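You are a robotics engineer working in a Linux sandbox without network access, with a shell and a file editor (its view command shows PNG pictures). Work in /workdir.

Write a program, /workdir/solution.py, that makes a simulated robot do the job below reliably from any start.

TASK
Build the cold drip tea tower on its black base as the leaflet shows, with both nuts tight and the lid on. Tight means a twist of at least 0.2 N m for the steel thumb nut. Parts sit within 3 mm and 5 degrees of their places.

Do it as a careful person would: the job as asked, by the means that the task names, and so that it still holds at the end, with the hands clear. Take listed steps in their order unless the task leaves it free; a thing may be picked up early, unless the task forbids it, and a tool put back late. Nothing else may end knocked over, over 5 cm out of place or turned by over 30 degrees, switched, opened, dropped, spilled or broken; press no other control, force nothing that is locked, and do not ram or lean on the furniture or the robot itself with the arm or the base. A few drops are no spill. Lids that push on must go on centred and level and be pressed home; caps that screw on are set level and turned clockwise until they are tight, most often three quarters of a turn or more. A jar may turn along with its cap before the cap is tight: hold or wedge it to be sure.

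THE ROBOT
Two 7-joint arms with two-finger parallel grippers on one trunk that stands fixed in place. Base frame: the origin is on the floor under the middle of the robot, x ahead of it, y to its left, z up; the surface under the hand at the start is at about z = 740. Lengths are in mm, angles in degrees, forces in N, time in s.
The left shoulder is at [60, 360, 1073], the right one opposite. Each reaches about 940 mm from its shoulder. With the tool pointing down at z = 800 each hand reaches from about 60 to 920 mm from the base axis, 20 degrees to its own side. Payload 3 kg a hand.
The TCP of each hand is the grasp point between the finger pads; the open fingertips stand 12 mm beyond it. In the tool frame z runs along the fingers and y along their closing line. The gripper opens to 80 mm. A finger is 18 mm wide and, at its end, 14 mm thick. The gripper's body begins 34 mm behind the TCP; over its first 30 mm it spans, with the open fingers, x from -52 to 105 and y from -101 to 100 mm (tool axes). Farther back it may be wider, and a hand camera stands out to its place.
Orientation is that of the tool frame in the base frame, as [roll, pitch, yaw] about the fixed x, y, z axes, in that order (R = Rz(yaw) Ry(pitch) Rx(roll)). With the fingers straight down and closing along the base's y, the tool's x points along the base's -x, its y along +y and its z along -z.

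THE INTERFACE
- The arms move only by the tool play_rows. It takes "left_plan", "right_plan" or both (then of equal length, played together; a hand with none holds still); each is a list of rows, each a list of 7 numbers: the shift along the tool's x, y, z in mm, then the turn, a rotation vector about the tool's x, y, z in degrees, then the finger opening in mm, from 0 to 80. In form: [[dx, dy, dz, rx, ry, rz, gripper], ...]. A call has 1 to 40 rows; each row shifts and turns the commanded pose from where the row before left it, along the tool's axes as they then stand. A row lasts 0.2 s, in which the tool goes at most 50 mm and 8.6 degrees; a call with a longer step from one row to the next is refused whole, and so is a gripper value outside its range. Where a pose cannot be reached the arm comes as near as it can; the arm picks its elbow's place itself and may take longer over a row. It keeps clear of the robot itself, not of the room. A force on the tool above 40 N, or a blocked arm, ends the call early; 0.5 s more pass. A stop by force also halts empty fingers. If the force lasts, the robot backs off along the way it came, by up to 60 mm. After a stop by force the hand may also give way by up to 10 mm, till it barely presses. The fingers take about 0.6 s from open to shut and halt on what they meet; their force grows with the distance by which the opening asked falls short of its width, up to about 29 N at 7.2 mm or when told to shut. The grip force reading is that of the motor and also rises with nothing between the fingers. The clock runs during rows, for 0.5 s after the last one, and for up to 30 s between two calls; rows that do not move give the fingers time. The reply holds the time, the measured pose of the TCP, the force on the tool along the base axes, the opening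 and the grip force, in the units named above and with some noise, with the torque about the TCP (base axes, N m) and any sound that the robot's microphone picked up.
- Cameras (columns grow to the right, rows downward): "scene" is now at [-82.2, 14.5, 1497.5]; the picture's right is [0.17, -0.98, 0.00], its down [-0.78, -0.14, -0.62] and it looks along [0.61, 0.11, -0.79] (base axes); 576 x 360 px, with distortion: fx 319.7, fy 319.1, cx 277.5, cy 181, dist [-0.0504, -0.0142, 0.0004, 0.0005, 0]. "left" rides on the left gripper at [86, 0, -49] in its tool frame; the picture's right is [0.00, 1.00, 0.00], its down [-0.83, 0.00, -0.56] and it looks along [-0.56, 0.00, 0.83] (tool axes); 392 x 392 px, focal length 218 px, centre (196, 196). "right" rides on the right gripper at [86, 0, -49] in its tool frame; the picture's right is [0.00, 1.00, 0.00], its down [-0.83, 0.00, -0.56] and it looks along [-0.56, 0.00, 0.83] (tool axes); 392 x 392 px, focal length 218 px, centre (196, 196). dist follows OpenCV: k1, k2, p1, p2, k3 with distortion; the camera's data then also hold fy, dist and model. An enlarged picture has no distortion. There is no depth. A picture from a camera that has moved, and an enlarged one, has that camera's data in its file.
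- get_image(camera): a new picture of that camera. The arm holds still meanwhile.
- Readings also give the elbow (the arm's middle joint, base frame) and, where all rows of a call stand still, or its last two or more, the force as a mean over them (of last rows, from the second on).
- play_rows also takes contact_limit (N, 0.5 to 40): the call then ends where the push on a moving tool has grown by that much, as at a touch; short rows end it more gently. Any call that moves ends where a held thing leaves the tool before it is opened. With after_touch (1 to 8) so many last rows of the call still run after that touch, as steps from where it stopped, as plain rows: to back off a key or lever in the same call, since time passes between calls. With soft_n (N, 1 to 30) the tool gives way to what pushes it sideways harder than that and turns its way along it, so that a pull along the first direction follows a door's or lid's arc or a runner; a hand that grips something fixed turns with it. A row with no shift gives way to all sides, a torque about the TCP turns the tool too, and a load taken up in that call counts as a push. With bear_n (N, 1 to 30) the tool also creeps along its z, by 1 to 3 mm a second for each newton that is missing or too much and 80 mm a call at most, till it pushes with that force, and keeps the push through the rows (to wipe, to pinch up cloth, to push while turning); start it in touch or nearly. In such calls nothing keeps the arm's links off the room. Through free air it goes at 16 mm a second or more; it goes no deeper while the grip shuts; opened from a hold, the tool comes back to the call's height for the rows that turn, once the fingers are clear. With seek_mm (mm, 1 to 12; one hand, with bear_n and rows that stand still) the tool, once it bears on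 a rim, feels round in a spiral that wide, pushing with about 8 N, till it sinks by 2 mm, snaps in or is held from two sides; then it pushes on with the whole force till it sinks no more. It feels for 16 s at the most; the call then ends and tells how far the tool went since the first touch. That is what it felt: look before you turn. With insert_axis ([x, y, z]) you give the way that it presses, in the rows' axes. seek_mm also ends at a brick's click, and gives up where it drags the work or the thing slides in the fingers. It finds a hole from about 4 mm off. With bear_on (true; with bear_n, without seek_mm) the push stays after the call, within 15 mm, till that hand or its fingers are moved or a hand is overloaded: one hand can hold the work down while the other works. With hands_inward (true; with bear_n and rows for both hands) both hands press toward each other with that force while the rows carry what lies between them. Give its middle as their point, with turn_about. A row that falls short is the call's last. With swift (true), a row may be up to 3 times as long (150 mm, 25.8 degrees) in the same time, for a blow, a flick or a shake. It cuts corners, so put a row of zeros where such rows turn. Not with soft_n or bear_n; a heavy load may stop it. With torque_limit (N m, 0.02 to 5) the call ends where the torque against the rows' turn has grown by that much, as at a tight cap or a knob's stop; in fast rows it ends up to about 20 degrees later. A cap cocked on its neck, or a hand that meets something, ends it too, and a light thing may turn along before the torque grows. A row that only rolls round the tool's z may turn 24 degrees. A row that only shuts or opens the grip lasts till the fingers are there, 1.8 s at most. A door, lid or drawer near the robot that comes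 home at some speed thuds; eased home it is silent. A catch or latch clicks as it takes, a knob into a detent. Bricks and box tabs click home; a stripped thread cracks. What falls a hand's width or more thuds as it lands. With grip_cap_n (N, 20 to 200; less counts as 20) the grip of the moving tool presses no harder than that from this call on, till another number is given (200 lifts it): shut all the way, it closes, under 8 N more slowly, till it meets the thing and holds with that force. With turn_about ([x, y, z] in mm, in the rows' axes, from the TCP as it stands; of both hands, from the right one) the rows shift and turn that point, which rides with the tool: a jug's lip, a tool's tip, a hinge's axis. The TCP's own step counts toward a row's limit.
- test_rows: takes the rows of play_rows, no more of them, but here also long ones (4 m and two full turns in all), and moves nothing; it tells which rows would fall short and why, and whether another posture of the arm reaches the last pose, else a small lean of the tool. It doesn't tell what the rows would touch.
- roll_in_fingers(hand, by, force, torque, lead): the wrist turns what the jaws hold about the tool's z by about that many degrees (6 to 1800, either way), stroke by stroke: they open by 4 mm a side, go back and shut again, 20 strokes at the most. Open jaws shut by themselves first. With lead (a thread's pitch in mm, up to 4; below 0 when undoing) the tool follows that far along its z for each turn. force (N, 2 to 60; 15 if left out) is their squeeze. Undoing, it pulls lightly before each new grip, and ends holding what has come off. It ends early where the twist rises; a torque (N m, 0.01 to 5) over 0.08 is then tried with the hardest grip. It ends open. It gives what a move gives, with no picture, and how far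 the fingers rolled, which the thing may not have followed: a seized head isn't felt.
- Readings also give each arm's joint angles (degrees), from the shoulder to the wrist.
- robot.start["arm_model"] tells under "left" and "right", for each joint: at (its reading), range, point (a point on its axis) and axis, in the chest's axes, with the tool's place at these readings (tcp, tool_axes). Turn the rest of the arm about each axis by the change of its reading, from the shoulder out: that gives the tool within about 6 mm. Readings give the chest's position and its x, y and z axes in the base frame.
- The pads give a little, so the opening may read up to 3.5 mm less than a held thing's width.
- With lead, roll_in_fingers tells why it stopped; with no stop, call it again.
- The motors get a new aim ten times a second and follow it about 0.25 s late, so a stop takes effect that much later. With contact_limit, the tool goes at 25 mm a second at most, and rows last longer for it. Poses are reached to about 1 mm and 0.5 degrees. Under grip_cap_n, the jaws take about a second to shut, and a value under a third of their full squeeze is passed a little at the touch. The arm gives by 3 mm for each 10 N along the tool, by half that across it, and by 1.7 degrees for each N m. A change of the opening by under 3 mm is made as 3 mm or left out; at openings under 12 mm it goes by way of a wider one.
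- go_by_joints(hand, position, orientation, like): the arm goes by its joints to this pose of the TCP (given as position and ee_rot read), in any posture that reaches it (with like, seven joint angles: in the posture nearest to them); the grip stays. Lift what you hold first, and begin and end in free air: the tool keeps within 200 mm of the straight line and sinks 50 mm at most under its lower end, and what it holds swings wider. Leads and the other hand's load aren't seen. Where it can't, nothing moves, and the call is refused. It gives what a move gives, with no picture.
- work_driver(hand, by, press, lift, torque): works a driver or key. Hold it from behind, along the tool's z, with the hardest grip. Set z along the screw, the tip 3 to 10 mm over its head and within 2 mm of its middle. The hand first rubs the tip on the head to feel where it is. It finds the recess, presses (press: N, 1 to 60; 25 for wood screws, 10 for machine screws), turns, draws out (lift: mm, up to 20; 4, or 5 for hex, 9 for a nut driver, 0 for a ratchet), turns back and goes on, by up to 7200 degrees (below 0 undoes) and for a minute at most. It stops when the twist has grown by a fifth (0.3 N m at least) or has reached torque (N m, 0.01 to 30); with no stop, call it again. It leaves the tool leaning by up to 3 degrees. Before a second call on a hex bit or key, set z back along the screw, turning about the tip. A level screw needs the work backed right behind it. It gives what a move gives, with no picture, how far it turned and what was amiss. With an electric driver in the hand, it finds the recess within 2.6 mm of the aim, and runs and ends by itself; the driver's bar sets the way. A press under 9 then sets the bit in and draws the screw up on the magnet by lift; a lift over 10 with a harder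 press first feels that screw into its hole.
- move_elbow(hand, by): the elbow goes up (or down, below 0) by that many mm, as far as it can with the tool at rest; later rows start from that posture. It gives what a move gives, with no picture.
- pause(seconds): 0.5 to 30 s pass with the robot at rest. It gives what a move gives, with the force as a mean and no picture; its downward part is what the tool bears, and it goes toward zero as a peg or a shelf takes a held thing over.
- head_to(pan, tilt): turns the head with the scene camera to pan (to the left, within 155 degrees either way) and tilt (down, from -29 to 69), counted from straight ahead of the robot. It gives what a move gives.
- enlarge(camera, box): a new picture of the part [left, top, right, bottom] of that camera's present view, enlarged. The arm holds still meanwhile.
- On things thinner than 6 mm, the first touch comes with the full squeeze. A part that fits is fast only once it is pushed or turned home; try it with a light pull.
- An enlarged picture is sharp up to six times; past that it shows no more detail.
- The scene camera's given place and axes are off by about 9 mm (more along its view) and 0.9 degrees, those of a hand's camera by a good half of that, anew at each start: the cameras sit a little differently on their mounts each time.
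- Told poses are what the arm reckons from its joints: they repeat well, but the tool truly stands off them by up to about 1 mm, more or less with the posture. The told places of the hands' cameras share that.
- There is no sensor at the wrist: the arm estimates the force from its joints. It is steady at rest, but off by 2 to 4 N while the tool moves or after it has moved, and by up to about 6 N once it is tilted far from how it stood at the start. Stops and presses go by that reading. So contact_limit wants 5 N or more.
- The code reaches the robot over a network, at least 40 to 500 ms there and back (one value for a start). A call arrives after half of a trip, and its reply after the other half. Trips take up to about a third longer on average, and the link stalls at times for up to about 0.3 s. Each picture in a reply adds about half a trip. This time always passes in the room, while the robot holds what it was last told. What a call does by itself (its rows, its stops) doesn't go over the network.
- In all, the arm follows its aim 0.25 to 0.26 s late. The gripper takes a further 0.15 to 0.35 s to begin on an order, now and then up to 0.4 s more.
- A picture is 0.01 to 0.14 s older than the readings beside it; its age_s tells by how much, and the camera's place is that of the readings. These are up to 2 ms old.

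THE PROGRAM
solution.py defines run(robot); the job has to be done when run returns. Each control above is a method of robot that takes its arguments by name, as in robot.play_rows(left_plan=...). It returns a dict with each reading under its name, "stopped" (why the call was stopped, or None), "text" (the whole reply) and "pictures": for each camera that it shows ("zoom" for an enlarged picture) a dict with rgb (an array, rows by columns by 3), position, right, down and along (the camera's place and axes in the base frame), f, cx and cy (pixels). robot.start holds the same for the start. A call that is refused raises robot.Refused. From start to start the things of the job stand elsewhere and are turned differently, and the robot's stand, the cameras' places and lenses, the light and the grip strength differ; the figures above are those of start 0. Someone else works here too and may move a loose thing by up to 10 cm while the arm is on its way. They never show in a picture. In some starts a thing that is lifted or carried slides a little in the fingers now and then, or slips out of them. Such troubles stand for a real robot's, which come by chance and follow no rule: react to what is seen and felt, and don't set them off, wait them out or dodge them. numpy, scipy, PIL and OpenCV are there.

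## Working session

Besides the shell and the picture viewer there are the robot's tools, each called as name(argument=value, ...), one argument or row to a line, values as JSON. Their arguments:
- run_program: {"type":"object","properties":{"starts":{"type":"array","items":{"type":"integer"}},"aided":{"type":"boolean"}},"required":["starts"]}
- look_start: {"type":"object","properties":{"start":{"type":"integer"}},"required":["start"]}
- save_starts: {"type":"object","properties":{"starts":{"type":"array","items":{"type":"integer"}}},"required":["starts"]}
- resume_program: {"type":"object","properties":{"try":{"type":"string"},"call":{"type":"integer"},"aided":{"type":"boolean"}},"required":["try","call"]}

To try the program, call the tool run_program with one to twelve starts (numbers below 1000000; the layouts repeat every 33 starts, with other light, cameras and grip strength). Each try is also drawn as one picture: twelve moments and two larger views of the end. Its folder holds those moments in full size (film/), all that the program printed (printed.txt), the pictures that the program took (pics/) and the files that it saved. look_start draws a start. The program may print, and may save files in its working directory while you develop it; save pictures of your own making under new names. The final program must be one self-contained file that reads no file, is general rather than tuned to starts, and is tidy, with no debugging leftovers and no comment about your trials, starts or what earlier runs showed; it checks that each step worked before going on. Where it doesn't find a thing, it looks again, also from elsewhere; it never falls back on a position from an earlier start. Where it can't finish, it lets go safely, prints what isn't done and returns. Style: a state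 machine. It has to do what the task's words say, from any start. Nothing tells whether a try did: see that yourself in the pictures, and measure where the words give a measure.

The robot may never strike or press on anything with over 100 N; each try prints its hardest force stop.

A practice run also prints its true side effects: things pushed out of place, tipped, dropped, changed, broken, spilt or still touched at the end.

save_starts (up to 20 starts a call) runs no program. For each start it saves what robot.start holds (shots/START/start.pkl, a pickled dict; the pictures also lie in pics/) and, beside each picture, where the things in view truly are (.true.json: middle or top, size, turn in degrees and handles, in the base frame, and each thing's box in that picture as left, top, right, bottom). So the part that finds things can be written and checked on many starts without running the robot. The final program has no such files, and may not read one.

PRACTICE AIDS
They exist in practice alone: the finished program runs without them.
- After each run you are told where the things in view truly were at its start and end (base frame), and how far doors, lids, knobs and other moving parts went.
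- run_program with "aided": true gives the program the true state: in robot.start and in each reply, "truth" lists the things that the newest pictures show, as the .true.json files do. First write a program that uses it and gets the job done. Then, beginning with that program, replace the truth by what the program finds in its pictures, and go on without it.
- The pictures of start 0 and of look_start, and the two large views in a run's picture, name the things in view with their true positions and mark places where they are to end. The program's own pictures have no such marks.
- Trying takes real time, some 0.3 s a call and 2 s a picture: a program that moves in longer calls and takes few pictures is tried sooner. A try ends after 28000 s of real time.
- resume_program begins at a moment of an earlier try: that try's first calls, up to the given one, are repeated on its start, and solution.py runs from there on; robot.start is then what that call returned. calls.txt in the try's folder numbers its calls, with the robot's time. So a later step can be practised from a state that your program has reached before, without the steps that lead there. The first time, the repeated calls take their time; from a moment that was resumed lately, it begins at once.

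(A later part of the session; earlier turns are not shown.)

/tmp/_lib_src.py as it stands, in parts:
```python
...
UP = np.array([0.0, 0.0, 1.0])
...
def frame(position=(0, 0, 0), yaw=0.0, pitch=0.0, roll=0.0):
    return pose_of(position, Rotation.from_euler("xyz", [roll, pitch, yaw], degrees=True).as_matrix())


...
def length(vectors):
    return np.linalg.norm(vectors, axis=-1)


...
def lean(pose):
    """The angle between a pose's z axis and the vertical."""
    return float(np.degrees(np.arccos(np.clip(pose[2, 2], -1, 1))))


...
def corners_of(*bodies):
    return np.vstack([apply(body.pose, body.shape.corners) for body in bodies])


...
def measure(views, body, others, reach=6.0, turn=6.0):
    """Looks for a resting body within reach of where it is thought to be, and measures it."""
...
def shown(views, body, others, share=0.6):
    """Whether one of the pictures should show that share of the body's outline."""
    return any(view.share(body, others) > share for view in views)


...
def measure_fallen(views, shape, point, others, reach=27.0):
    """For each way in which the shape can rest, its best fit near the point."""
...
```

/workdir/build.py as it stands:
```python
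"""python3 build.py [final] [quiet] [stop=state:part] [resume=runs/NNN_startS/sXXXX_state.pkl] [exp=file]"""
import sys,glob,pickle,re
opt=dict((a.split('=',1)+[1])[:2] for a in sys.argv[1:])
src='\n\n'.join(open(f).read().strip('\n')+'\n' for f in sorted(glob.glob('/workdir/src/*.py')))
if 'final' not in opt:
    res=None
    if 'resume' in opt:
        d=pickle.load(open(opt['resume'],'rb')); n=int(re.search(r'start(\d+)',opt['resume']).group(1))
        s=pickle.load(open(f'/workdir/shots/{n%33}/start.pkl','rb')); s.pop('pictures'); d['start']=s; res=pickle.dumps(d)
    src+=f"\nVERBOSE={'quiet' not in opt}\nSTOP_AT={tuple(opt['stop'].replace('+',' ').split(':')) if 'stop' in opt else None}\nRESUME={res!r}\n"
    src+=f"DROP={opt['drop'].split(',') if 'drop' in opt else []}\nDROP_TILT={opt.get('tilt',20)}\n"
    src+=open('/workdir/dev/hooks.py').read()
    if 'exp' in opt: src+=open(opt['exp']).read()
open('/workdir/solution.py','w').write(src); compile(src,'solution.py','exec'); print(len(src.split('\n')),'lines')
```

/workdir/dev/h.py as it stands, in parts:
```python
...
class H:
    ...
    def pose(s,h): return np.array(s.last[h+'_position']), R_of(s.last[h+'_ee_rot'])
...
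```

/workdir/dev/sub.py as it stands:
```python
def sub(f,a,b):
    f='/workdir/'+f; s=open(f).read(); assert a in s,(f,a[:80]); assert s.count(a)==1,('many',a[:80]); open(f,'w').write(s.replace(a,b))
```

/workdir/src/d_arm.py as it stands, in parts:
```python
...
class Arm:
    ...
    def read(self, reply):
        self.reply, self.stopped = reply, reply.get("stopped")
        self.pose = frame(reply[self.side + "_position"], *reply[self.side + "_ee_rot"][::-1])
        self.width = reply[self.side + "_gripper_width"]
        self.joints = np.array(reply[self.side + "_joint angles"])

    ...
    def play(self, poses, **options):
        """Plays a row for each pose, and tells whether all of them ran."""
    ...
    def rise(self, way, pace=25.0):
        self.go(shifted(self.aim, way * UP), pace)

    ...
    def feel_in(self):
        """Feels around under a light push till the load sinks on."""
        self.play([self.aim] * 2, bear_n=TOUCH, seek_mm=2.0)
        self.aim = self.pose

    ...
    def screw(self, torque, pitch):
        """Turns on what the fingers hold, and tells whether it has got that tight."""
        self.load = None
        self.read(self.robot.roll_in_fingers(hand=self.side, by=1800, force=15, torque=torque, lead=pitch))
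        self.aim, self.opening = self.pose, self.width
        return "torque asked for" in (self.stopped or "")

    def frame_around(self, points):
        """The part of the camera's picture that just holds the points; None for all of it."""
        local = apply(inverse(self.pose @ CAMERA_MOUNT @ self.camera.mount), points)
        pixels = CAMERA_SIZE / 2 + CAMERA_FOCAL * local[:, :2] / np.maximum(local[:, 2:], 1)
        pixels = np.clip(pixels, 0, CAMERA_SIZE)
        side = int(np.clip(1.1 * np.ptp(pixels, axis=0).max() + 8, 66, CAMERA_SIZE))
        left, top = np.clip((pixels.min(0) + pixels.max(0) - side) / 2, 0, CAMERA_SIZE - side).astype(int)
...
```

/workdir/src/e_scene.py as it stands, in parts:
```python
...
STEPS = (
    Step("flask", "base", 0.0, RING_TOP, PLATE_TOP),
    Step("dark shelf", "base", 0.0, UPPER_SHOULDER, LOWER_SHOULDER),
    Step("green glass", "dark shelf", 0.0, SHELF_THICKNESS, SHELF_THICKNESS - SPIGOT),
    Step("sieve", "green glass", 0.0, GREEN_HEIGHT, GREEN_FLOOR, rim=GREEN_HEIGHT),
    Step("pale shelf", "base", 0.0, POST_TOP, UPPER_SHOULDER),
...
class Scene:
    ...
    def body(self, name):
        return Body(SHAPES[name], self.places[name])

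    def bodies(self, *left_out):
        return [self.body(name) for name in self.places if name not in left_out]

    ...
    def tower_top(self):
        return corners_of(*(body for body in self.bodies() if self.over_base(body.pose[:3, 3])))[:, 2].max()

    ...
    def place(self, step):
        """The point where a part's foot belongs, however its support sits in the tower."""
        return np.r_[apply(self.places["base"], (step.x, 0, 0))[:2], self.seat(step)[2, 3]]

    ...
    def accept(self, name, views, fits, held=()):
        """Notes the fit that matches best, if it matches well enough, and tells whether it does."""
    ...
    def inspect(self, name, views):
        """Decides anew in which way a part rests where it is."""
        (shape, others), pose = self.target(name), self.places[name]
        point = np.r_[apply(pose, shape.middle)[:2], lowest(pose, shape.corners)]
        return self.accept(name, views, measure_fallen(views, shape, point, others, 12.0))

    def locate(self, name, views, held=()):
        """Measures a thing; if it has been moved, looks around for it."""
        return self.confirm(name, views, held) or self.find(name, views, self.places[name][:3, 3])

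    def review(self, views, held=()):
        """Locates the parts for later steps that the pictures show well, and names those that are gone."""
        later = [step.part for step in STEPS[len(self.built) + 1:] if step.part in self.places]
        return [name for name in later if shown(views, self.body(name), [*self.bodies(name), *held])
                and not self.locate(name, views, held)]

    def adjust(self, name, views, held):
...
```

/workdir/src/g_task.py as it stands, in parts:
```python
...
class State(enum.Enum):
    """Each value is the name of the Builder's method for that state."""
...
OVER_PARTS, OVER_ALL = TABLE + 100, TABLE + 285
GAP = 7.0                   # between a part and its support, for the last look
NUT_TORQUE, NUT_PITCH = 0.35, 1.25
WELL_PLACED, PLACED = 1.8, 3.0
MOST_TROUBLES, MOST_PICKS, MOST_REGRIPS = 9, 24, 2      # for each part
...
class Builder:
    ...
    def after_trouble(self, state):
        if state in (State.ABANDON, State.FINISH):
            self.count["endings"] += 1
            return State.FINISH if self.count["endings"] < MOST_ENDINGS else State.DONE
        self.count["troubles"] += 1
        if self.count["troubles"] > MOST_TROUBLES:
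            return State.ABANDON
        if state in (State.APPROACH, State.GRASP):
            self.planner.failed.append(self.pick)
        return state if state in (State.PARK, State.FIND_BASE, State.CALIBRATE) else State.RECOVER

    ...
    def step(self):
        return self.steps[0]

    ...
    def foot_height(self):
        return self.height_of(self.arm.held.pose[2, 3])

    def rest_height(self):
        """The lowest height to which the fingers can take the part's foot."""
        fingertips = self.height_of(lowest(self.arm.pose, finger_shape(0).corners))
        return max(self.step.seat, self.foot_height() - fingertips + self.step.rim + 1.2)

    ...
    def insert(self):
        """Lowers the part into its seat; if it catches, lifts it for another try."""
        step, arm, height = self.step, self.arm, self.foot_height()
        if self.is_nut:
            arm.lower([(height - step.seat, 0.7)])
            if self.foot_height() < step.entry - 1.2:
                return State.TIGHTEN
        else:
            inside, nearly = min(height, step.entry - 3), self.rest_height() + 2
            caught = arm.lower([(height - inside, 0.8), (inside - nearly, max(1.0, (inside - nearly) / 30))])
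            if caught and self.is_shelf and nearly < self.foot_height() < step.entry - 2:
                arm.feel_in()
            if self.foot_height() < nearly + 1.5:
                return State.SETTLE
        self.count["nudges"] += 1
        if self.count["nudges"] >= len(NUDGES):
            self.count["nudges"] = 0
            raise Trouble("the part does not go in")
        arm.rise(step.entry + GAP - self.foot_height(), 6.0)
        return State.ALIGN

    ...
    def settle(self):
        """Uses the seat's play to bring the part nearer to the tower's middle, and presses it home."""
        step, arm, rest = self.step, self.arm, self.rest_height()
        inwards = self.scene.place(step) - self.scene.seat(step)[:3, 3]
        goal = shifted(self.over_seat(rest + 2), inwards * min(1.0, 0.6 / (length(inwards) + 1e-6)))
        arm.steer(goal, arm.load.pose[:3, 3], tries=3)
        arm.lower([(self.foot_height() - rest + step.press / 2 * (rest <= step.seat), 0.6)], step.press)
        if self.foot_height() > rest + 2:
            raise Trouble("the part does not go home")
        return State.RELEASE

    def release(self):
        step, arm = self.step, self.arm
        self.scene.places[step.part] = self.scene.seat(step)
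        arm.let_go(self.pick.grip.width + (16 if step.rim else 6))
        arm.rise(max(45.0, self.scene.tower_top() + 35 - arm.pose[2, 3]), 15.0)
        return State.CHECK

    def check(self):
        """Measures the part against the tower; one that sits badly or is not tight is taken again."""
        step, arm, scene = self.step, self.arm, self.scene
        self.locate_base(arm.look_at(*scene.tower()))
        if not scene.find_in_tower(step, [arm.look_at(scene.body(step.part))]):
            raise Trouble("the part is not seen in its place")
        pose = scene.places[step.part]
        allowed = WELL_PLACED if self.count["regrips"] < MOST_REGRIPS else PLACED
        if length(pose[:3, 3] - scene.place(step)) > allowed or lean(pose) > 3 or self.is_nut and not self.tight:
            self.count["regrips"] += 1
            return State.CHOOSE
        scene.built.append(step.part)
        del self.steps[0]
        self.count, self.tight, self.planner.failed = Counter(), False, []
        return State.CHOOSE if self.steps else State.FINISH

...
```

```bash
cd /workdir; cat > /tmp/p.py <<'E'
exec(open('/workdir/dev/sub.py').read())
sub('src/d_arm.py','''        return "torque asked for" in (self.stopped or "")
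''','''        return "torque asked for" in (self.stopped or "")

    def unwind(self):
        """Rolls the hand where it is till its wrist is well inside its range."""
        twist, sense = self.joints[6], np.sign(self.chain.axes[6] @ self.chain.tool[:3, 2])
        turn = sense * (np.clip(twist, *self.chain.limits[6] + [70, -70]) - twist)
        self.play([self.aim @ frame(yaw=yaw) for yaw in np.linspace(0, turn, int(abs(turn) / 7) + 1)[1:]])
''')
sub('src/g_task.py','''        arm.rise(max(45.0, self.scene.tower_top() + 35 - arm.pose[2, 3]), 15.0)
''','''        arm.rise(max(45.0, self.scene.tower_top() + 35 - arm.pose[2, 3]), 15.0)
        if self.is_nut:
            arm.unwind()
''')
sub('src/g_task.py','''        allowed = WELL_PLACED if self.count["regrips"] < MOST_REGRIPS else PLACED
        if length(pose[:3, 3] - scene.place(step)) > allowed or lean(pose) > 3 or self.is_nut and not self.tight:
''','''        allowed = WELL_PLACED if self.count["regrips"] < MOST_REGRIPS else PLACED
        off = (pose[:3, 3] - scene.place(step)) * (UP if self.is_nut else 1)    # a thread centres its nut
        if length(off) > allowed or lean(pose) > 3 or self.is_nut and not self.tight:
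''')
sub('src/g_task.py','''        if state in (State.APPROACH, State.GRASP):''','''        if state in (State.APPROACH, State.GRASP, State.LOOK_AROUND):''')
sub('src/e_scene.py','''        return self.accept(name, views, measure_fallen(views, shape, point, others, 12.0))
''','''        fits = [measure(views, self.body(name), others), *measure_fallen(views, shape, point, others, 12.0)]
        return self.accept(name, views, fits)
''')
sub('src/e_scene.py','''        later = [step.part for step in STEPS[len(self.built) + 1:] if step.part in self.places]
        return [name for name in later if shown(views, self.body(name), [*self.bodies(name), *held])
                and not self.locate(name, views, held)]
''','''        gone = []
        for name in (step.part for step in STEPS[len(self.built) + 1:] if step.part in self.places):
            known = self.body(name)
            if shown(views, known, [*self.bodies(name), *held]):
                doubt = min(length(view.eye - known.pose[:3, 3]) for view in views) / 30
                if not self.locate(name, views, held):
                    gone.append(name)
                elif length(corners_of(self.body(name)) - corners_of(known)).max() < doubt:
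                    self.places[name] = known.pose
        return gone
''')
sub('src/g_task.py','''            if caught and self.is_shelf and nearly < self.foot_height() < step.entry - 2:
                arm.feel_in()
            if self.foot_height() < nearly + 1.5:
''','''            home = self.rest_height() + SLIDE
            if caught and self.is_shelf and home < self.foot_height() < step.entry - 2:
                arm.feel_in()
            if self.foot_height() < home:
''')
sub('src/g_task.py','''        if self.foot_height() > rest + 2:
''','''        if self.foot_height() > rest + SLIDE:
''')
sub('src/g_task.py','''NUT_TORQUE, NUT_PITCH''','''SLIDE = 4.0                 # how far a part may have slid in the fingers since that look
NUT_TORQUE, NUT_PITCH''') if False else None
sub('src/g_task.py','''for the last look
''','''for the last look
SLIDE = 4.0                 # how far the part may slide in the fingers after that look
''')
E
python3 /tmp/p.py && python3 build.py && grep -n "def insert" -A26 src/g_task.py
```

```text
2373 lines
359:    def insert(self):
360-        """Lowers the part into its seat; if it catches, lifts it for another try."""
361-        step, arm, height = self.step, self.arm, self.foot_height()
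362-        if self.is_nut:
363-            arm.lower([(height - step.seat, 0.7)])
364-            if self.foot_height() < step.entry - 1.2:
365-                return State.TIGHTEN
366-        else:
367-            inside, nearly = min(height, step.entry - 3), self.rest_height() + 2
368-            caught = arm.lower([(height - inside, 0.8), (inside - nearly, max(1.0, (inside - nearly) / 30))])
369-            home = self.rest_height() + SLIDE
370-            if caught and self.is_shelf and home < self.foot_height() < step.entry - 2:
371-                arm.feel_in()
372-            if self.foot_height() < home:
373-                return State.SETTLE
374-        self.count["nudges"] += 1
375-        if self.count["nudges"] >= len(NUDGES):
376-            self.count["nudges"] = 0
377-            raise Trouble("the part does not go in")
378-        arm.rise(step.entry + GAP - self.foot_height(), 6.0)
379-        return State.ALIGN
380-
381-    def tighten(self):
382-        step, arm = self.step, self.arm
383-        self.scene.places[step.part] = self.scene.seat(step)
384-        deepest = arm.pose[2, 3] - (self.foot_height() - step.seat) - 2.5
385-        for _ in range(5):
```

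```bash
cd /workdir; grep -h "lower .* foot" runs/020_start*/log.txt runs/017*/log.txt | grep "entry 92.4" | sed -E 's/.*lower //; s/ \(entry.*//' | tr '\n' ';'; echo; grep -h "in tower lid" runs/020_start*/log.txt runs/017*/log.txt | cut -c15-
```

```text
free foot 99.7;free foot 86.2;free foot 83.7;free foot 99.0;free foot 86.6;free foot 83.6;free foot 100.3;free foot 86.2;free foot 83.8;free foot 99.1;free foot 86.1;free foot 83.0;free foot 99.3;free foot 86.8;TOUCH foot 83.0;free foot 99.2;free foot 87.2;free foot 83.5;free foot 99.8;free foot 86.4;TOUCH foot 84.0;free foot 99.3;free foot 86.0;free foot 83.4;free foot 99.7;free foot 87.4;free foot 83.7;free foot 99.9;free foot 86.3;TOUCH foot 83.4;free foot 99.3;free foot 86.8;free foot 83.5;free foot 99.4;free foot 86.6;free foot 83.6;free foot 99.1;free foot 87.0;free foot 83.7;
  in tower lid off place [-0.63  0.31  0.05] lean 0.0
  in tower lid off place [ 1.02 -0.73  0.34] lean 0.0
  in tower lid off place [0.38 0.54 0.16] lean 0.0
  in tower lid off place [-0.    0.55 -0.53] lean 0.0
  in tower lid off place [ 0.86  0.35 -0.69] lean 0.0
  in tower lid off place [0.   0.51 0.09] lean 0.0
  in tower lid off place [-0.08 -0.18 -0.04] lean 0.0
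  in tower lid off place [ 0.56  0.64 -0.14] lean 0.0
  in tower lid off place [ 0.4  -0.39 -0.07] lean 0.0
  in tower lid off place [ 0.82 -0.42 -0.07] lean 0.0
  in tower lid off place [ 0.68  0.34 -0.  ] lean 0.0
  in tower lid off place [-0.01  0.23  0.  ] lean 0.0
  in tower lid off place [ 0.34  0.27 -0.08] lean 0.0
```

run_program(
  starts=[59,60,61,62,63,64,65,66,67,68,69,70],
  aided=true,
)

```text
start 59: the program ran to its end; ended at 1160 s after 484 calls; force stops 0; side effects: none; picture: runs/021_start59/film.png
truly, at the start (base frame, mm): tea tower base middle [462.0, 85.0, 852.0], turned 0.0 degrees; amber tea flask middle [845.0, 8.0, 773.0], turned 58.0 degrees; green leaf glass middle [856.0, 183.0, 778.0], turned -140.0 degrees; blue water glass middle [432.0, 283.0, 786.0], turned -54.0 degrees; dark lower shelf middle [645.0, -121.0, 747.0], turned 83.0 degrees; pale upper shelf middle [690.0, 128.0, 747.0], turned 59.0 degrees; leaf sieve middle [522.0, -58.0, 769.0], turned -97.0 degrees; wooden tower lid middle [348.0, -138.0, 756.0], turned 138.0 degrees; steel thumb nut middle [462.0, -111.0, 748.0], turned -14.0 degrees; steel thumb nut middle [522.0, 195.0, 748.0], turned 110.0 degrees; tea tower leaflet middle [758.0, 353.0, 873.0], turned -5.0 degrees
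truly, at the end (base frame, mm): tea tower base middle [462.0, 85.0, 852.0], turned 0.0 degrees; amber tea flask middle [462.0, 85.0, 797.0], turned -55.0 degrees; green leaf glass middle [461.0, 85.0, 874.0], turned -133.0 degrees; blue water glass middle [462.0, 85.0, 974.0], turned -55.0 degrees; dark lower shelf middle [462.0, 85.0, 851.0], turned 180.0 degrees; pale upper shelf middle [462.0, 85.0, 943.0], turned 0.0 degrees; wooden tower lid middle [462.0, 85.0, 1028.0], turned 168.0 degrees; steel thumb nut middle [398.0, 85.0, 958.0], turned -3.0 degrees
The tower is built.
calls 484 pics 114 t 1160 cpu 81

start 60: the program ran to its end; ended at 1088 s after 505 calls; force stops 0; side effects: none; picture: runs/021_start60/film.png
truly, at the start (base frame, mm): tea tower base middle [525.0, 63.0, 852.0], turned -8.0 degrees; amber tea flask middle [831.0, -116.0, 773.0], turned -82.0 degrees; green leaf glass middle [678.0, -227.0, 778.0], turned 115.0 degrees; blue water glass middle [342.0, 68.0, 786.0], turned -90.0 degrees; dark lower shelf middle [696.0, 84.0, 747.0], turned 75.0 degrees; pale upper shelf middle [837.0, 54.0, 747.0], turned -54.0 degrees; leaf sieve middle [473.0, -199.0, 769.0], turned -6.0 degrees; wooden tower lid middle [476.0, -80.0, 756.0], turned -21.0 degrees; steel thumb nut middle [633.0, -154.0, 748.0], turned -20.0 degrees; steel thumb nut middle [551.0, -138.0, 748.0], turned 64.0 degrees; tea tower leaflet middle [644.0, 330.0, 873.0], turned 0.0 degrees
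truly, at the end (base frame, mm): tea tower base middle [525.0, 63.0, 852.0], turned -8.0 degrees; amber tea flask middle [526.0, 62.0, 797.0], turned 29.0 degrees; green leaf glass middle [525.0, 63.0, 874.0], turned 149.0 degrees; blue water glass middle [526.0, 63.0, 974.0], turned 99.0 degrees; dark lower shelf middle [526.0, 62.0, 851.0], turned -8.0 degrees; pale upper shelf middle [526.0, 63.0, 943.0], turned 172.0 degrees; wooden tower lid middle [528.0, 62.0, 1028.0], turned 72.0 degrees; steel thumb nut middle [462.0, 71.0, 958.0], turned 113.0 degrees; steel thumb nut middle [589.0, 54.0, 958.0], turned 121.0 degrees
The tower is built.
calls 505 pics 126 t 1088 cpu 76

start 61: the program ran to its end; ended at 1356 s after 446 calls; force stops 0; side effects: none; picture: runs/021_start61/film.png
truly, at the start (base frame, mm): tea tower base middle [470.0, 125.0, 852.0], turned 97.0 degrees; amber tea flask middle [830.0, -125.0, 773.0], turned -127.0 degrees; green leaf glass middle [852.0, 96.0, 778.0], turned 10.0 degrees; blue water glass middle [301.0, 139.0, 786.0], turned 78.0 degrees; dark lower shelf middle [662.0, 36.0, 747.0], turned 49.0 degrees; pale upper shelf middle [783.0, 215.0, 747.0], turned -177.0 degrees; leaf sieve middle [278.0, -32.0, 769.0], turned -120.0 degrees; wooden tower lid middle [352.0, 297.0, 756.0], turned 174.0 degrees; steel thumb nut middle [504.0, -155.0, 748.0], turned -44.0 degrees; steel thumb nut middle [596.0, 173.0, 748.0], turned 79.0 degrees; tea tower leaflet middle [641.0, 382.0, 873.0], turned 6.0 degrees
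truly, at the end (base frame, mm): tea tower base middle [470.0, 125.0, 852.0], turned 97.0 degrees; amber tea flask middle [470.0, 126.0, 797.0], turned 89.0 degrees; green leaf glass middle [470.0, 125.0, 874.0], turned -13.0 degrees; blue water glass middle [471.0, 125.0, 974.0], turned 174.0 degrees; dark lower shelf middle [470.0, 125.0, 851.0], turned 97.0 degrees; pale upper shelf middle [470.0, 125.0, 943.0], turned -83.0 degrees; wooden tower lid middle [471.0, 125.0, 1028.0], turned -179.0 degrees; steel thumb nut middle [478.0, 62.0, 958.0], turned -170.0 degrees; steel thumb nut middle [462.0, 189.0, 958.0], turned 8.0 degrees
The tower is built.
calls 446 pics 113 t 1356 cpu 79

start 62: the program ran to its end; ended at 1149 s after 420 calls; force stops 0; side effects: none; picture: runs/021_start62/film.png
truly, at the start (base frame, mm): tea tower base middle [526.0, 63.0, 852.0], turned -93.0 degrees; amber tea flask middle [837.0, -159.0, 773.0], turned -23.0 degrees; green leaf glass middle [911.0, 223.0, 778.0], turned -101.0 degrees; blue water glass middle [317.0, 255.0, 786.0], turned -176.0 degrees; dark lower shelf middle [649.0, -60.0, 747.0], turned -94.0 degrees; pale upper shelf middle [797.0, 28.0, 747.0], turned 13.0 degrees; leaf sieve middle [464.0, -180.0, 769.0], turned -160.0 degrees; wooden tower lid middle [330.0, -41.0, 756.0], turned 116.0 degrees; steel thumb nut middle [379.0, 68.0, 748.0], turned -111.0 degrees; steel thumb nut middle [311.0, 61.0, 748.0], turned -175.0 degrees; tea tower leaflet middle [613.0, 283.0, 873.0], turned 0.0 degrees
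truly, at the end (base frame, mm): tea tower base middle [526.0, 64.0, 852.0], turned -93.0 degrees; amber tea flask middle [526.0, 63.0, 797.0], turned -92.0 degrees; green leaf glass middle [526.0, 64.0, 874.0], turned 16.0 degrees; blue water glass middle [526.0, 63.0, 974.0], turned -79.0 degrees; dark lower shelf middle [527.0, 64.0, 851.0], turned -93.0 degrees; pale upper shelf middle [526.0, 63.0, 943.0], turned -93.0 degrees; wooden tower lid middle [526.0, 63.0, 1028.0], turned -80.0 degrees; steel thumb nut middle [530.0, 127.0, 958.0], turned -30.0 degrees; steel thumb nut middle [522.0, 0.0, 958.0], turned -119.0 degrees
The tower is built.
calls 420 pics 101 t 1149 cpu 61

start 63: the program ran to its end; ended at 1430 s after 628 calls; force stops 0; side effects: none; picture: runs/021_start63/film.png
truly, at the start (base frame, mm): tea tower base middle [534.0, 4.0, 852.0], turned -4.0 degrees; amber tea flask middle [595.0, -242.0, 773.0], turned 98.0 degrees; green leaf glass middle [882.0, -5.0, 778.0], turned -131.0 degrees; blue water glass middle [424.0, -264.0, 786.0], turned 80.0 degrees; dark lower shelf middle [487.0, -126.0, 747.0], turned 2.0 degrees; pale upper shelf middle [763.0, -101.0, 747.0], turned 120.0 degrees; leaf sieve middle [337.0, 125.0, 769.0], turned 138.0 degrees; wooden tower lid middle [315.0, -98.0, 756.0], turned -147.0 degrees; steel thumb nut middle [481.0, 113.0, 748.0], turned -86.0 degrees; steel thumb nut middle [613.0, -132.0, 748.0], turned -41.0 degrees; tea tower leaflet middle [749.0, 271.0, 873.0], turned 10.0 degrees
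truly, at the end (base frame, mm): tea tower base middle [534.0, 3.0, 852.0], turned -4.0 degrees; amber tea flask middle [535.0, 3.0, 797.0], turned -155.0 degrees; green leaf glass middle [535.0, 1.0, 874.0], turned 101.0 degrees; blue water glass middle [534.0, 3.0, 974.0], turned 75.0 degrees; dark lower shelf middle [534.0, 3.0, 851.0], turned -4.0 degrees; pale upper shelf middle [534.0, 4.0, 943.0], turned -4.0 degrees; wooden tower lid middle [533.0, 4.0, 1028.0], turned 180.0 degrees; steel thumb nut middle [470.0, 8.0, 958.0], turned 179.0 degrees
lift, green glass: the part has left the fingers
The tower is built.
calls 628 pics 150 t 1430 cpu 102

start 64: the program ran to its end; ended at 1220 s after 463 calls; force stops 0; side effects: none; picture: runs/021_start64/film.png
truly, at the start (base frame, mm): tea tower base middle [490.0, 72.0, 852.0], turned -17.0 degrees; amber tea flask middle [662.0, 173.0, 773.0], turned -14.0 degrees; green leaf glass middle [893.0, 44.0, 778.0], turned 31.0 degrees; blue water glass middle [391.0, 233.0, 786.0], turned 142.0 degrees; dark lower shelf middle [594.0, -184.0, 747.0], turned 110.0 degrees; pale upper shelf middle [695.0, -31.0, 747.0], turned 89.0 degrees; leaf sieve middle [281.0, -51.0, 769.0], turned -111.0 degrees; wooden tower lid middle [479.0, -123.0, 756.0], turned -173.0 degrees; steel thumb nut middle [297.0, 98.0, 748.0], turned -61.0 degrees; steel thumb nut middle [631.0, 60.0, 748.0], turned 3.0 degrees; tea tower leaflet middle [704.0, 346.0, 873.0], turned 1.0 degrees
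truly, at the end (base frame, mm): tea tower base middle [490.0, 72.0, 852.0], turned -18.0 degrees; amber tea flask middle [490.0, 72.0, 797.0], turned 10.0 degrees; green leaf glass middle [490.0, 72.0, 874.0], turned -125.0 degrees; blue water glass middle [489.0, 72.0, 974.0], turned -116.0 degrees; dark lower shelf middle [490.0, 72.0, 851.0], turned 162.0 degrees; pale upper shelf middle [489.0, 72.0, 943.0], turned -18.0 degrees; wooden tower lid middle [490.0, 72.0, 1028.0], turned 80.0 degrees; steel thumb nut middle [551.0, 53.0, 958.0], turned 105.0 degrees; steel thumb nut middle [429.0, 92.0, 958.0], turned -42.0 degrees
The tower is built.
calls 463 pics 111 t 1220 cpu 69

start 65: the program ran to its end; ended at 1126 s after 429 calls; force stops 0; side effects: none; picture: runs/021_start65/film.png
truly, at the start (base frame, mm): tea tower base middle [560.0, 37.0, 852.0], turned 158.0 degrees; amber tea flask middle [719.0, 41.0, 773.0], turned -154.0 degrees; green leaf glass middle [655.0, 183.0, 778.0], turned 0.0 degrees; blue water glass middle [488.0, -114.0, 786.0], turned 53.0 degrees; dark lower shelf middle [803.0, -95.0, 747.0], turned 164.0 degrees; pale upper shelf middle [827.0, 119.0, 747.0], turned 80.0 degrees; leaf sieve middle [581.0, -112.0, 769.0], turned 129.0 degrees; wooden tower lid middle [441.0, 278.0, 756.0], turned -118.0 degrees; steel thumb nut middle [481.0, 194.0, 748.0], turned -34.0 degrees; steel thumb nut middle [382.0, 103.0, 748.0], turned -159.0 degrees; tea tower leaflet middle [731.0, 384.0, 873.0], turned 0.0 degrees
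truly, at the end (base frame, mm): tea tower base middle [560.0, 37.0, 852.0], turned 158.0 degrees; amber tea flask middle [560.0, 37.0, 797.0], turned 112.0 degrees; green leaf glass middle [561.0, 37.0, 874.0], turned 27.0 degrees; blue water glass middle [560.0, 38.0, 974.0], turned -161.0 degrees; dark lower shelf middle [560.0, 38.0, 851.0], turned -22.0 degrees; pale upper shelf middle [559.0, 37.0, 943.0], turned 158.0 degrees; leaf sieve middle [560.0, 37.0, 892.0], turned -157.0 degrees; wooden tower lid middle [559.0, 37.0, 1028.0], turned 136.0 degrees; steel thumb nut middle [619.0, 13.0, 958.0], turned 71.0 degrees; steel thumb nut middle [501.0, 61.0, 958.0], turned -47.0 degrees
The tower is built.
calls 429 pics 101 t 1126 cpu 68

start 66: the program ran to its end; ended at 1110 s after 477 calls; force stops 0; side effects: none; picture: runs/021_start66/film.png
truly, at the start (base frame, mm): tea tower base middle [459.0, 181.0, 852.0], turned 8.0 degrees; amber tea flask middle [665.0, 319.0, 773.0], turned 128.0 degrees; green leaf glass middle [815.0, 232.0, 778.0], turned 8.0 degrees; blue water glass middle [275.0, 245.0, 786.0], turned -36.0 degrees; dark lower shelf middle [627.0, 156.0, 747.0], turned 96.0 degrees; pale upper shelf middle [800.0, -11.0, 747.0], turned -167.0 degrees; leaf sieve middle [295.0, 127.0, 769.0], turned -129.0 degrees; wooden tower lid middle [513.0, -10.0, 756.0], turned 109.0 degrees; steel thumb nut middle [717.0, 172.0, 748.0], turned -129.0 degrees; steel thumb nut middle [432.0, 52.0, 748.0], turned 73.0 degrees; tea tower leaflet middle [681.0, 489.0, 873.0], turned 3.0 degrees
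truly, at the end (base frame, mm): tea tower base middle [459.0, 181.0, 852.0], turned 8.0 degrees; amber tea flask middle [460.0, 180.0, 797.0], turned 106.0 degrees; green leaf glass middle [460.0, 181.0, 874.0], turned 28.0 degrees; blue water glass middle [459.0, 181.0, 974.0], turned -29.0 degrees; dark lower shelf middle [459.0, 181.0, 851.0], turned 7.0 degrees; pale upper shelf middle [459.0, 181.0, 943.0], turned 8.0 degrees; wooden tower lid middle [459.0, 181.0, 1028.0], turned -94.0 degrees; steel thumb nut middle [523.0, 189.0, 958.0], turned 57.0 degrees; steel thumb nut middle [396.0, 173.0, 958.0], turned -167.0 degrees
The tower is built.
calls 477 pics 111 t 1110 cpu 64

start 67: the program ran to its end; ended at 1549 s after 613 calls; force stops 0; side effects: none; picture: runs/021_start67/film.png
truly, at the start (base frame, mm): tea tower base middle [550.0, 49.0, 852.0], turned -3.0 degrees; amber tea flask middle [794.0, 163.0, 773.0], turned -74.0 degrees; green leaf glass middle [926.0, 177.0, 778.0], turned -168.0 degrees; blue water glass middle [393.0, 46.0, 786.0], turned -19.0 degrees; dark lower shelf middle [693.0, 81.0, 747.0], turned 89.0 degrees; pale upper shelf middle [798.0, 1.0, 747.0], turned 102.0 degrees; leaf sieve middle [401.0, -182.0, 769.0], turned -70.0 degrees; wooden tower lid middle [460.0, 170.0, 756.0], turned 129.0 degrees; steel thumb nut middle [585.0, 180.0, 748.0], turned 160.0 degrees; steel thumb nut middle [721.0, -62.0, 748.0], turned -105.0 degrees; tea tower leaflet middle [756.0, 346.0, 873.0], turned 5.0 degrees
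truly, at the end (base frame, mm): tea tower base middle [550.0, 49.0, 852.0], turned -2.0 degrees; amber tea flask middle [549.0, 49.0, 797.0], turned 97.0 degrees; green leaf glass middle [551.0, 50.0, 874.0], turned 123.0 degrees; blue water glass middle [550.0, 50.0, 974.0], turned -47.0 degrees; dark lower shelf middle [550.0, 50.0, 851.0], turned -3.0 degrees; pale upper shelf middle [550.0, 50.0, 943.0], turned -3.0 degrees; wooden tower lid middle [551.0, 50.0, 1028.0], turned 77.0 degrees; steel thumb nut middle [486.0, 52.0, 958.0], turned -155.0 degrees; steel thumb nut middle [614.0, 47.0, 958.0], turned -3.0 degrees
lift, lid: the part has left the fingers
The tower is built.
calls 611 pics 149 t 1549 cpu 105

start 68: the program ran to its end; ended at 1413 s after 476 calls; force stops 0; side effects: none; picture: runs/021_start68/film.png
truly, at the start (base frame, mm): tea tower base middle [591.0, 14.0, 852.0], turned 93.0 degrees; amber tea flask middle [734.0, 10.0, 773.0], turned 170.0 degrees; green leaf glass middle [911.0, 116.0, 778.0], turned 148.0 degrees; blue water glass middle [419.0, 54.0, 786.0], turned 164.0 degrees; dark lower shelf middle [590.0, -198.0, 747.0], turned 167.0 degrees; pale upper shelf middle [788.0, -131.0, 747.0], turned -178.0 degrees; leaf sieve middle [374.0, 265.0, 769.0], turned 117.0 degrees; wooden tower lid middle [319.0, 84.0, 756.0], turned 0.0 degrees; steel thumb nut middle [455.0, 172.0, 748.0], turned -39.0 degrees; steel thumb nut middle [677.0, 153.0, 748.0], turned 88.0 degrees; tea tower leaflet middle [639.0, 354.0, 873.0], turned -1.0 degrees
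truly, at the end (base frame, mm): tea tower base middle [591.0, 14.0, 852.0], turned 93.0 degrees; amber tea flask middle [591.0, 15.0, 797.0], turned 101.0 degrees; green leaf glass middle [591.0, 15.0, 874.0], turned 12.0 degrees; blue water glass middle [592.0, 14.0, 974.0], turned -104.0 degrees; dark lower shelf middle [591.0, 14.0, 851.0], turned -87.0 degrees; pale upper shelf middle [591.0, 15.0, 943.0], turned 93.0 degrees; wooden tower lid middle [591.0, 14.0, 1028.0], turned 2.0 degrees; steel thumb nut middle [593.0, -50.0, 958.0], turned -45.0 degrees; steel thumb nut middle [588.0, 78.0, 958.0], turned -95.0 degrees
The tower is built.
calls 476 pics 113 t 1413 cpu 83

start 69: the program ran to its end; ended at 1163 s after 476 calls; force stops 0; side effects: none; picture: runs/021_start69/film.png
truly, at the start (base frame, mm): tea tower base middle [481.0, -12.0, 852.0], turned 8.0 degrees; amber tea flask middle [864.0, -19.0, 773.0], turned -96.0 degrees; green leaf glass middle [839.0, 98.0, 778.0], turned 33.0 degrees; blue water glass middle [402.0, 191.0, 786.0], turned -50.0 degrees; dark lower shelf middle [708.0, -20.0, 747.0], turned 1.0 degrees; pale upper shelf middle [809.0, -270.0, 747.0], turned -2.0 degrees; leaf sieve middle [298.0, 209.0, 769.0], turned -111.0 degrees; wooden tower lid middle [571.0, -184.0, 756.0], turned -139.0 degrees; steel thumb nut middle [297.0, -215.0, 748.0], turned 45.0 degrees; steel thumb nut middle [665.0, 56.0, 748.0], turned -46.0 degrees; tea tower leaflet middle [701.0, 304.0, 873.0], turned 2.0 degrees
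truly, at the end (base frame, mm): tea tower base middle [481.0, -12.0, 852.0], turned 8.0 degrees; amber tea flask middle [480.0, -12.0, 797.0], turned -169.0 degrees; green leaf glass middle [480.0, -12.0, 874.0], turned 17.0 degrees; blue water glass middle [481.0, -12.0, 974.0], turned -38.0 degrees; dark lower shelf middle [481.0, -11.0, 851.0], turned 8.0 degrees; pale upper shelf middle [480.0, -12.0, 943.0], turned -171.0 degrees; leaf sieve middle [480.0, -12.0, 892.0], turned -91.0 degrees; wooden tower lid middle [481.0, -12.0, 1028.0], turned 56.0 degrees; steel thumb nut middle [418.0, -21.0, 958.0], turned 75.0 degrees; steel thumb nut middle [544.0, -3.0, 958.0], turned 51.0 degrees
The tower is built.
calls 476 pics 115 t 1163 cpu 79

start 70: the program ran to its end; ended at 1656 s after 725 calls; force stops 0; side effects: none; picture: runs/021_start70/film.png
truly, at the start (base frame, mm): tea tower base middle [458.0, 155.0, 852.0], turned -25.0 degrees; amber tea flask middle [743.0, -60.0, 773.0], turned 29.0 degrees; green leaf glass middle [877.0, 99.0, 778.0], turned -127.0 degrees; blue water glass middle [300.0, -6.0, 786.0], turned 171.0 degrees; dark lower shelf middle [629.0, 129.0, 747.0], turned 88.0 degrees; pale upper shelf middle [774.0, 214.0, 747.0], turned -171.0 degrees; leaf sieve middle [656.0, -33.0, 769.0], turned 118.0 degrees; wooden tower lid middle [411.0, -71.0, 756.0], turned 28.0 degrees; steel thumb nut middle [761.0, 28.0, 748.0], turned 15.0 degrees; steel thumb nut middle [286.0, 96.0, 748.0], turned -10.0 degrees; tea tower leaflet middle [578.0, 416.0, 873.0], turned -2.0 degrees
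truly, at the end (base frame, mm): tea tower base middle [458.0, 155.0, 852.0], turned -25.0 degrees; amber tea flask middle [458.0, 154.0, 797.0], turned 22.0 degrees; green leaf glass middle [458.0, 155.0, 874.0], turned 40.0 degrees; blue water glass middle [459.0, 155.0, 974.0], turned 2.0 degrees; dark lower shelf middle [458.0, 156.0, 851.0], turned 155.0 degrees; pale upper shelf middle [459.0, 155.0, 943.0], turned 155.0 degrees; wooden tower lid middle [459.0, 155.0, 1028.0], turned -143.0 degrees; steel thumb nut middle [400.0, 182.0, 958.0], turned 129.0 degrees; steel thumb nut middle [516.0, 128.0, 958.0], turned -131.0 degrees
lift, dark shelf: the part has left the fingers
lift, sieve: the part has left the fingers
set_down, sieve: the part has left the fingers
The tower is built.
calls 725 pics 184 t 1656 cpu 180
```

```bash
cd /workdir; grep "in tower" runs/021_start60/log.txt | cut -c1-120; n=$(grep -n "STATE carry lid" runs/021_start60/log.txt | head -1 | cut -d: -f1); sed -n "$n,\$p" runs/021_start60/log.txt | sed -E 's/ M \[[^]]*\]//; s/ j \[[^]]*\]//' | cut -c1-210; cat dev/t11.py
```

```text
[ 209.2 c128]   in tower flask off place [ 0.31 -0.21  0.16] lean 0.0
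[ 314.5 c190]   in tower dark shelf off place [ 0.41 -0.78 -0.62] lean 0.0
[ 371.6 c228]   in tower green glass off place [-0.41  0.02 -0.11] lean 0.0
[ 426.8 c263]   in tower sieve off place [0.81 0.93 0.3 ] lean 0.0
[ 516.1 c319]   in tower pale shelf off place [-0.53 -0.1  -0.3 ] lean 0.0
[ 695.6 c358]   in tower first nut off place [-1.81  0.85  0.42] lean 0.0
[ 736.2 c377]   in tower first nut off place [-1.74  0.38  0.36] lean 0.0
[ 910.1 c416]   in tower second nut off place [-1.81 -0.17  0.94] lean 0.0
[ 967.1 c436]   in tower second nut off place [-1.26 -0.81  0.4 ] lean 0.0
[1027.0 c469]   in tower blue glass off place [-0.59 -0.32  0.08] lean 0.1
[1079.6 c500]   in tower lid off place [ 0.74 -0.61 -0.19] lean 0.1
[1057.9 c483] STATE carry lid cpu 75 pics 122
[1057.9 c483]   route right 3 top 1078
[1060.9 c484]     go_by_joints r [525.9, 63.9, 1078.0] [-179.9, 0.1, -38.7] F [0.3, -2.3, 1.2] w 16.8  
[1061.7 c485]     go_by_joints r [525.6, 63.8, 1073.9] [-179.9, 0.1, -38.8] F [0.8, -1.3, 1.2] w 16.8  
[1061.7 c486]   held lid q 0.75 foot [-0.25 -0.15 28.74] moved [ 0.06 -0.15  0.38] turn [ 0.24  0.38 -0.  ] | truth-est [ 0.69 -1.79  0.51] yaw 72.0 tilt 0
[1061.7 c486]   accept confirm base True q [0.77] col 0.51 [526.35  64.11 740.  ] yaw 171.87 lean 0.00 moved [-0.1  -0.02  0.  ] | truth-est [-1.35 -1.11  0.  ] yaw -8.0 tilt 0
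[1061.7 c486] STATE align lid cpu 75 pics 123
[1063.4 c487]     rows3 r [525.7, 63.7, 1061.3] [179.8, 0.5, -38.8] F [-0.6, -1.7, 1.7] w 16.8  
[1064.4 c488]     rows2 r [526.6, 63.7, 1056.1] [179.8, 0.5, -38.8] F [0.0, -1.5, 1.5] w 16.8  
[1064.4 c488]   lower free foot 99.6 (entry 92.4 seat 84.4) off [-0.36 -0.38] lean 0.1 yaw -30.2
[1064.4 c489]   held lid q 0.81 foot [ 0.14 -0.06 28.55] moved [ 0.39  0.08 -0.18] turn [-0.16  0.26  0.  ] | truth-est [ 0.8  -1.69  0.21] yaw 72.0 tilt 1
[1064.4 c489]   adjust blue glass True [525.88  63.57 927.78] yaw 171.41 lean 0.05 moved [ 0.12 -0.21  0.  ] | truth-est [ 0.09 -0.55  0.02] yaw 99.0 tilt 0
[1065.8 c490]     rows3 r [526.0, 63.6, 1052.9] [179.8, 0.5, -38.8] F [-0.8, -1.2, 2.4] w 16.8  
[1065.8 c490]   steer err [ 0.05 -0.12 -0.16] [ 0.2   0.05 -0.  ]
[1065.8 c490] STATE insert lid cpu 76 pics 124
[1068.7 c491]     rows12 r [525.9, 63.6, 1042.8] [179.7, 0.5, -38.8] F [0.0, -1.0, 3.0] w 16.8  
[1068.7 c491]   lower free foot 86.5 (entry 92.4 seat 84.4) off [ 0.19 -0.05] lean 0.3 yaw -30.2
[1068.7 c491] STATE settle lid cpu 76 pics 124
[1069.7 c492]     rows2 r [525.9, 63.6, 1043.0] [179.8, 0.5, -38.8] F [0.0, -1.1, 3.1] w 16.8  
[1070.7 c493]     rows2 r [526.0, 63.6, 1042.0] [-179.9, 0.8, -38.8] F [0.5, -1.0, 2.8] w 16.8  
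[1071.6 c494]     rows2 r [527.0, 63.4, 1042.8] [-179.9, 0.8, -38.8] F [1.1, -1.5, 1.4] w 16.8  
[1071.6 c494]   steer err [-0.44  0.22 -0.07] [-0.22  0.01  0.  ]
[1075.0 c495]     rows14 r [526.8, 63.8, 1039.7] [-179.8, 0.6, -38.8] F [-1.0, -1.6, 12.8] w 16.8  
[1075.0 c495]   lower free foot 83.4 (entry 92.4 seat 84.4) off [-0.76 -0.62] lean 0.3 yaw -30.2
[1075.0 c495] STATE release lid cpu 76 pics 124
[1076.7 c496]     rows1 r [526.8, 63.7, 1039.8] [-179.8, 0.8, -38.8] F [0.7, 0.0, 2.8] w 20.0  
[1077.8 c497]     rows1 r [526.8, 63.8, 1039.8] [-179.8, 0.8, -38.8] F [0.7, 0.1, 2.7] w 23.9  
[1079.6 c498]     rows6 r [526.6, 63.5, 1079.6] [-179.9, 0.8, -38.7] F [-0.3, -0.3, 0.3] w 23.9  
[1079.6 c498] STATE check lid cpu 76 pics 124
[1079.6 c499]   accept confirm base True q [0.66] col 0.52 [526.14  64.45 740.  ] yaw 171.86 lean 0.00 moved [-0.32  0.55  0.  ] | truth-est [-1.14 -1.45  0.  ] yaw -8.0 tilt 0
[1079.6 c500]   accept find_in_tower lid True q [0.93] col 0.94 [ 526.89   63.84 1011.99] yaw 171.41 lean 0.07 moved [ 0.95  0.31 -0.19] | truth-est [ 1.1  -1.82 -0.24] yaw 72.0 tilt 0
[1079.6 c500]   in tower lid off place [ 0.74 -0.61 -0.19] lean 0.1
[1079.6 c500] STATE finish  cpu 76 pics 126
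[1081.8 c501]     rows4 r [526.6, 63.2, 1104.5] [-179.8, 0.8, -38.7] F [0.3, -0.9, 0.7] w 23.9  
[1081.8 c501]   route right 4 top 1220
[1083.1 c502]     go_by_joints r [526.7, 63.3, 1220.0] [-179.8, 0.8, -38.7] F [-0.1, -1.4, 1.1] w 23.9  
[1085.0 c503]     go_by_joints r [537.0, -311.6, 1220.3] [-179.7, 0.6, -109.6] F [0.2, -0.5, 0.4] w 23.9  
[1087.0 c504]     go_by_joints r [344.1, -527.1, 1219.4] [179.9, 0.0, 179.8] F [1.2, -1.8, 2.4] w 23.9  
[1087.7 c505]     go_by_joints r [339.8, -524.6, 1220.6] [-180.0, 0.0, -180.0] F [1.2, -2.5, 1.0] w 23.9  
[1087.7 c505] PRINT The tower is built.
[1087.7 c505] END cpu 76 pics 126
exec(open('/workdir/dev/lib.py').read())
for r in sorted(glob.glob(sys.argv[1])):
    fs=sorted(glob.glob(r+'/d*_measure.pkl'))
    if not fs: continue
    d=pickle.load(open(fs[-1],'rb'))
    T={}
    for t in d['truth']:
        n=NAMES.get(t['name'])
        if n in T: n='second nut'
        if n: T[n]=t
    if 'base' not in T: continue
    B=frame([*T['base']['centre'][:2],740],T['base']['yaw'])
    print(r,' | '.join(f"{n[:7]} {apply(inverse(B),t['centre'])[0]:.1f},{apply(inverse(B),t['centre'])[1]:.1f},{t['centre'][2]:.0f}" for n,t in T.items() if n not in('base','leaflet') and length(apply(inverse(B),t['centre'])[:2])<70))
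```

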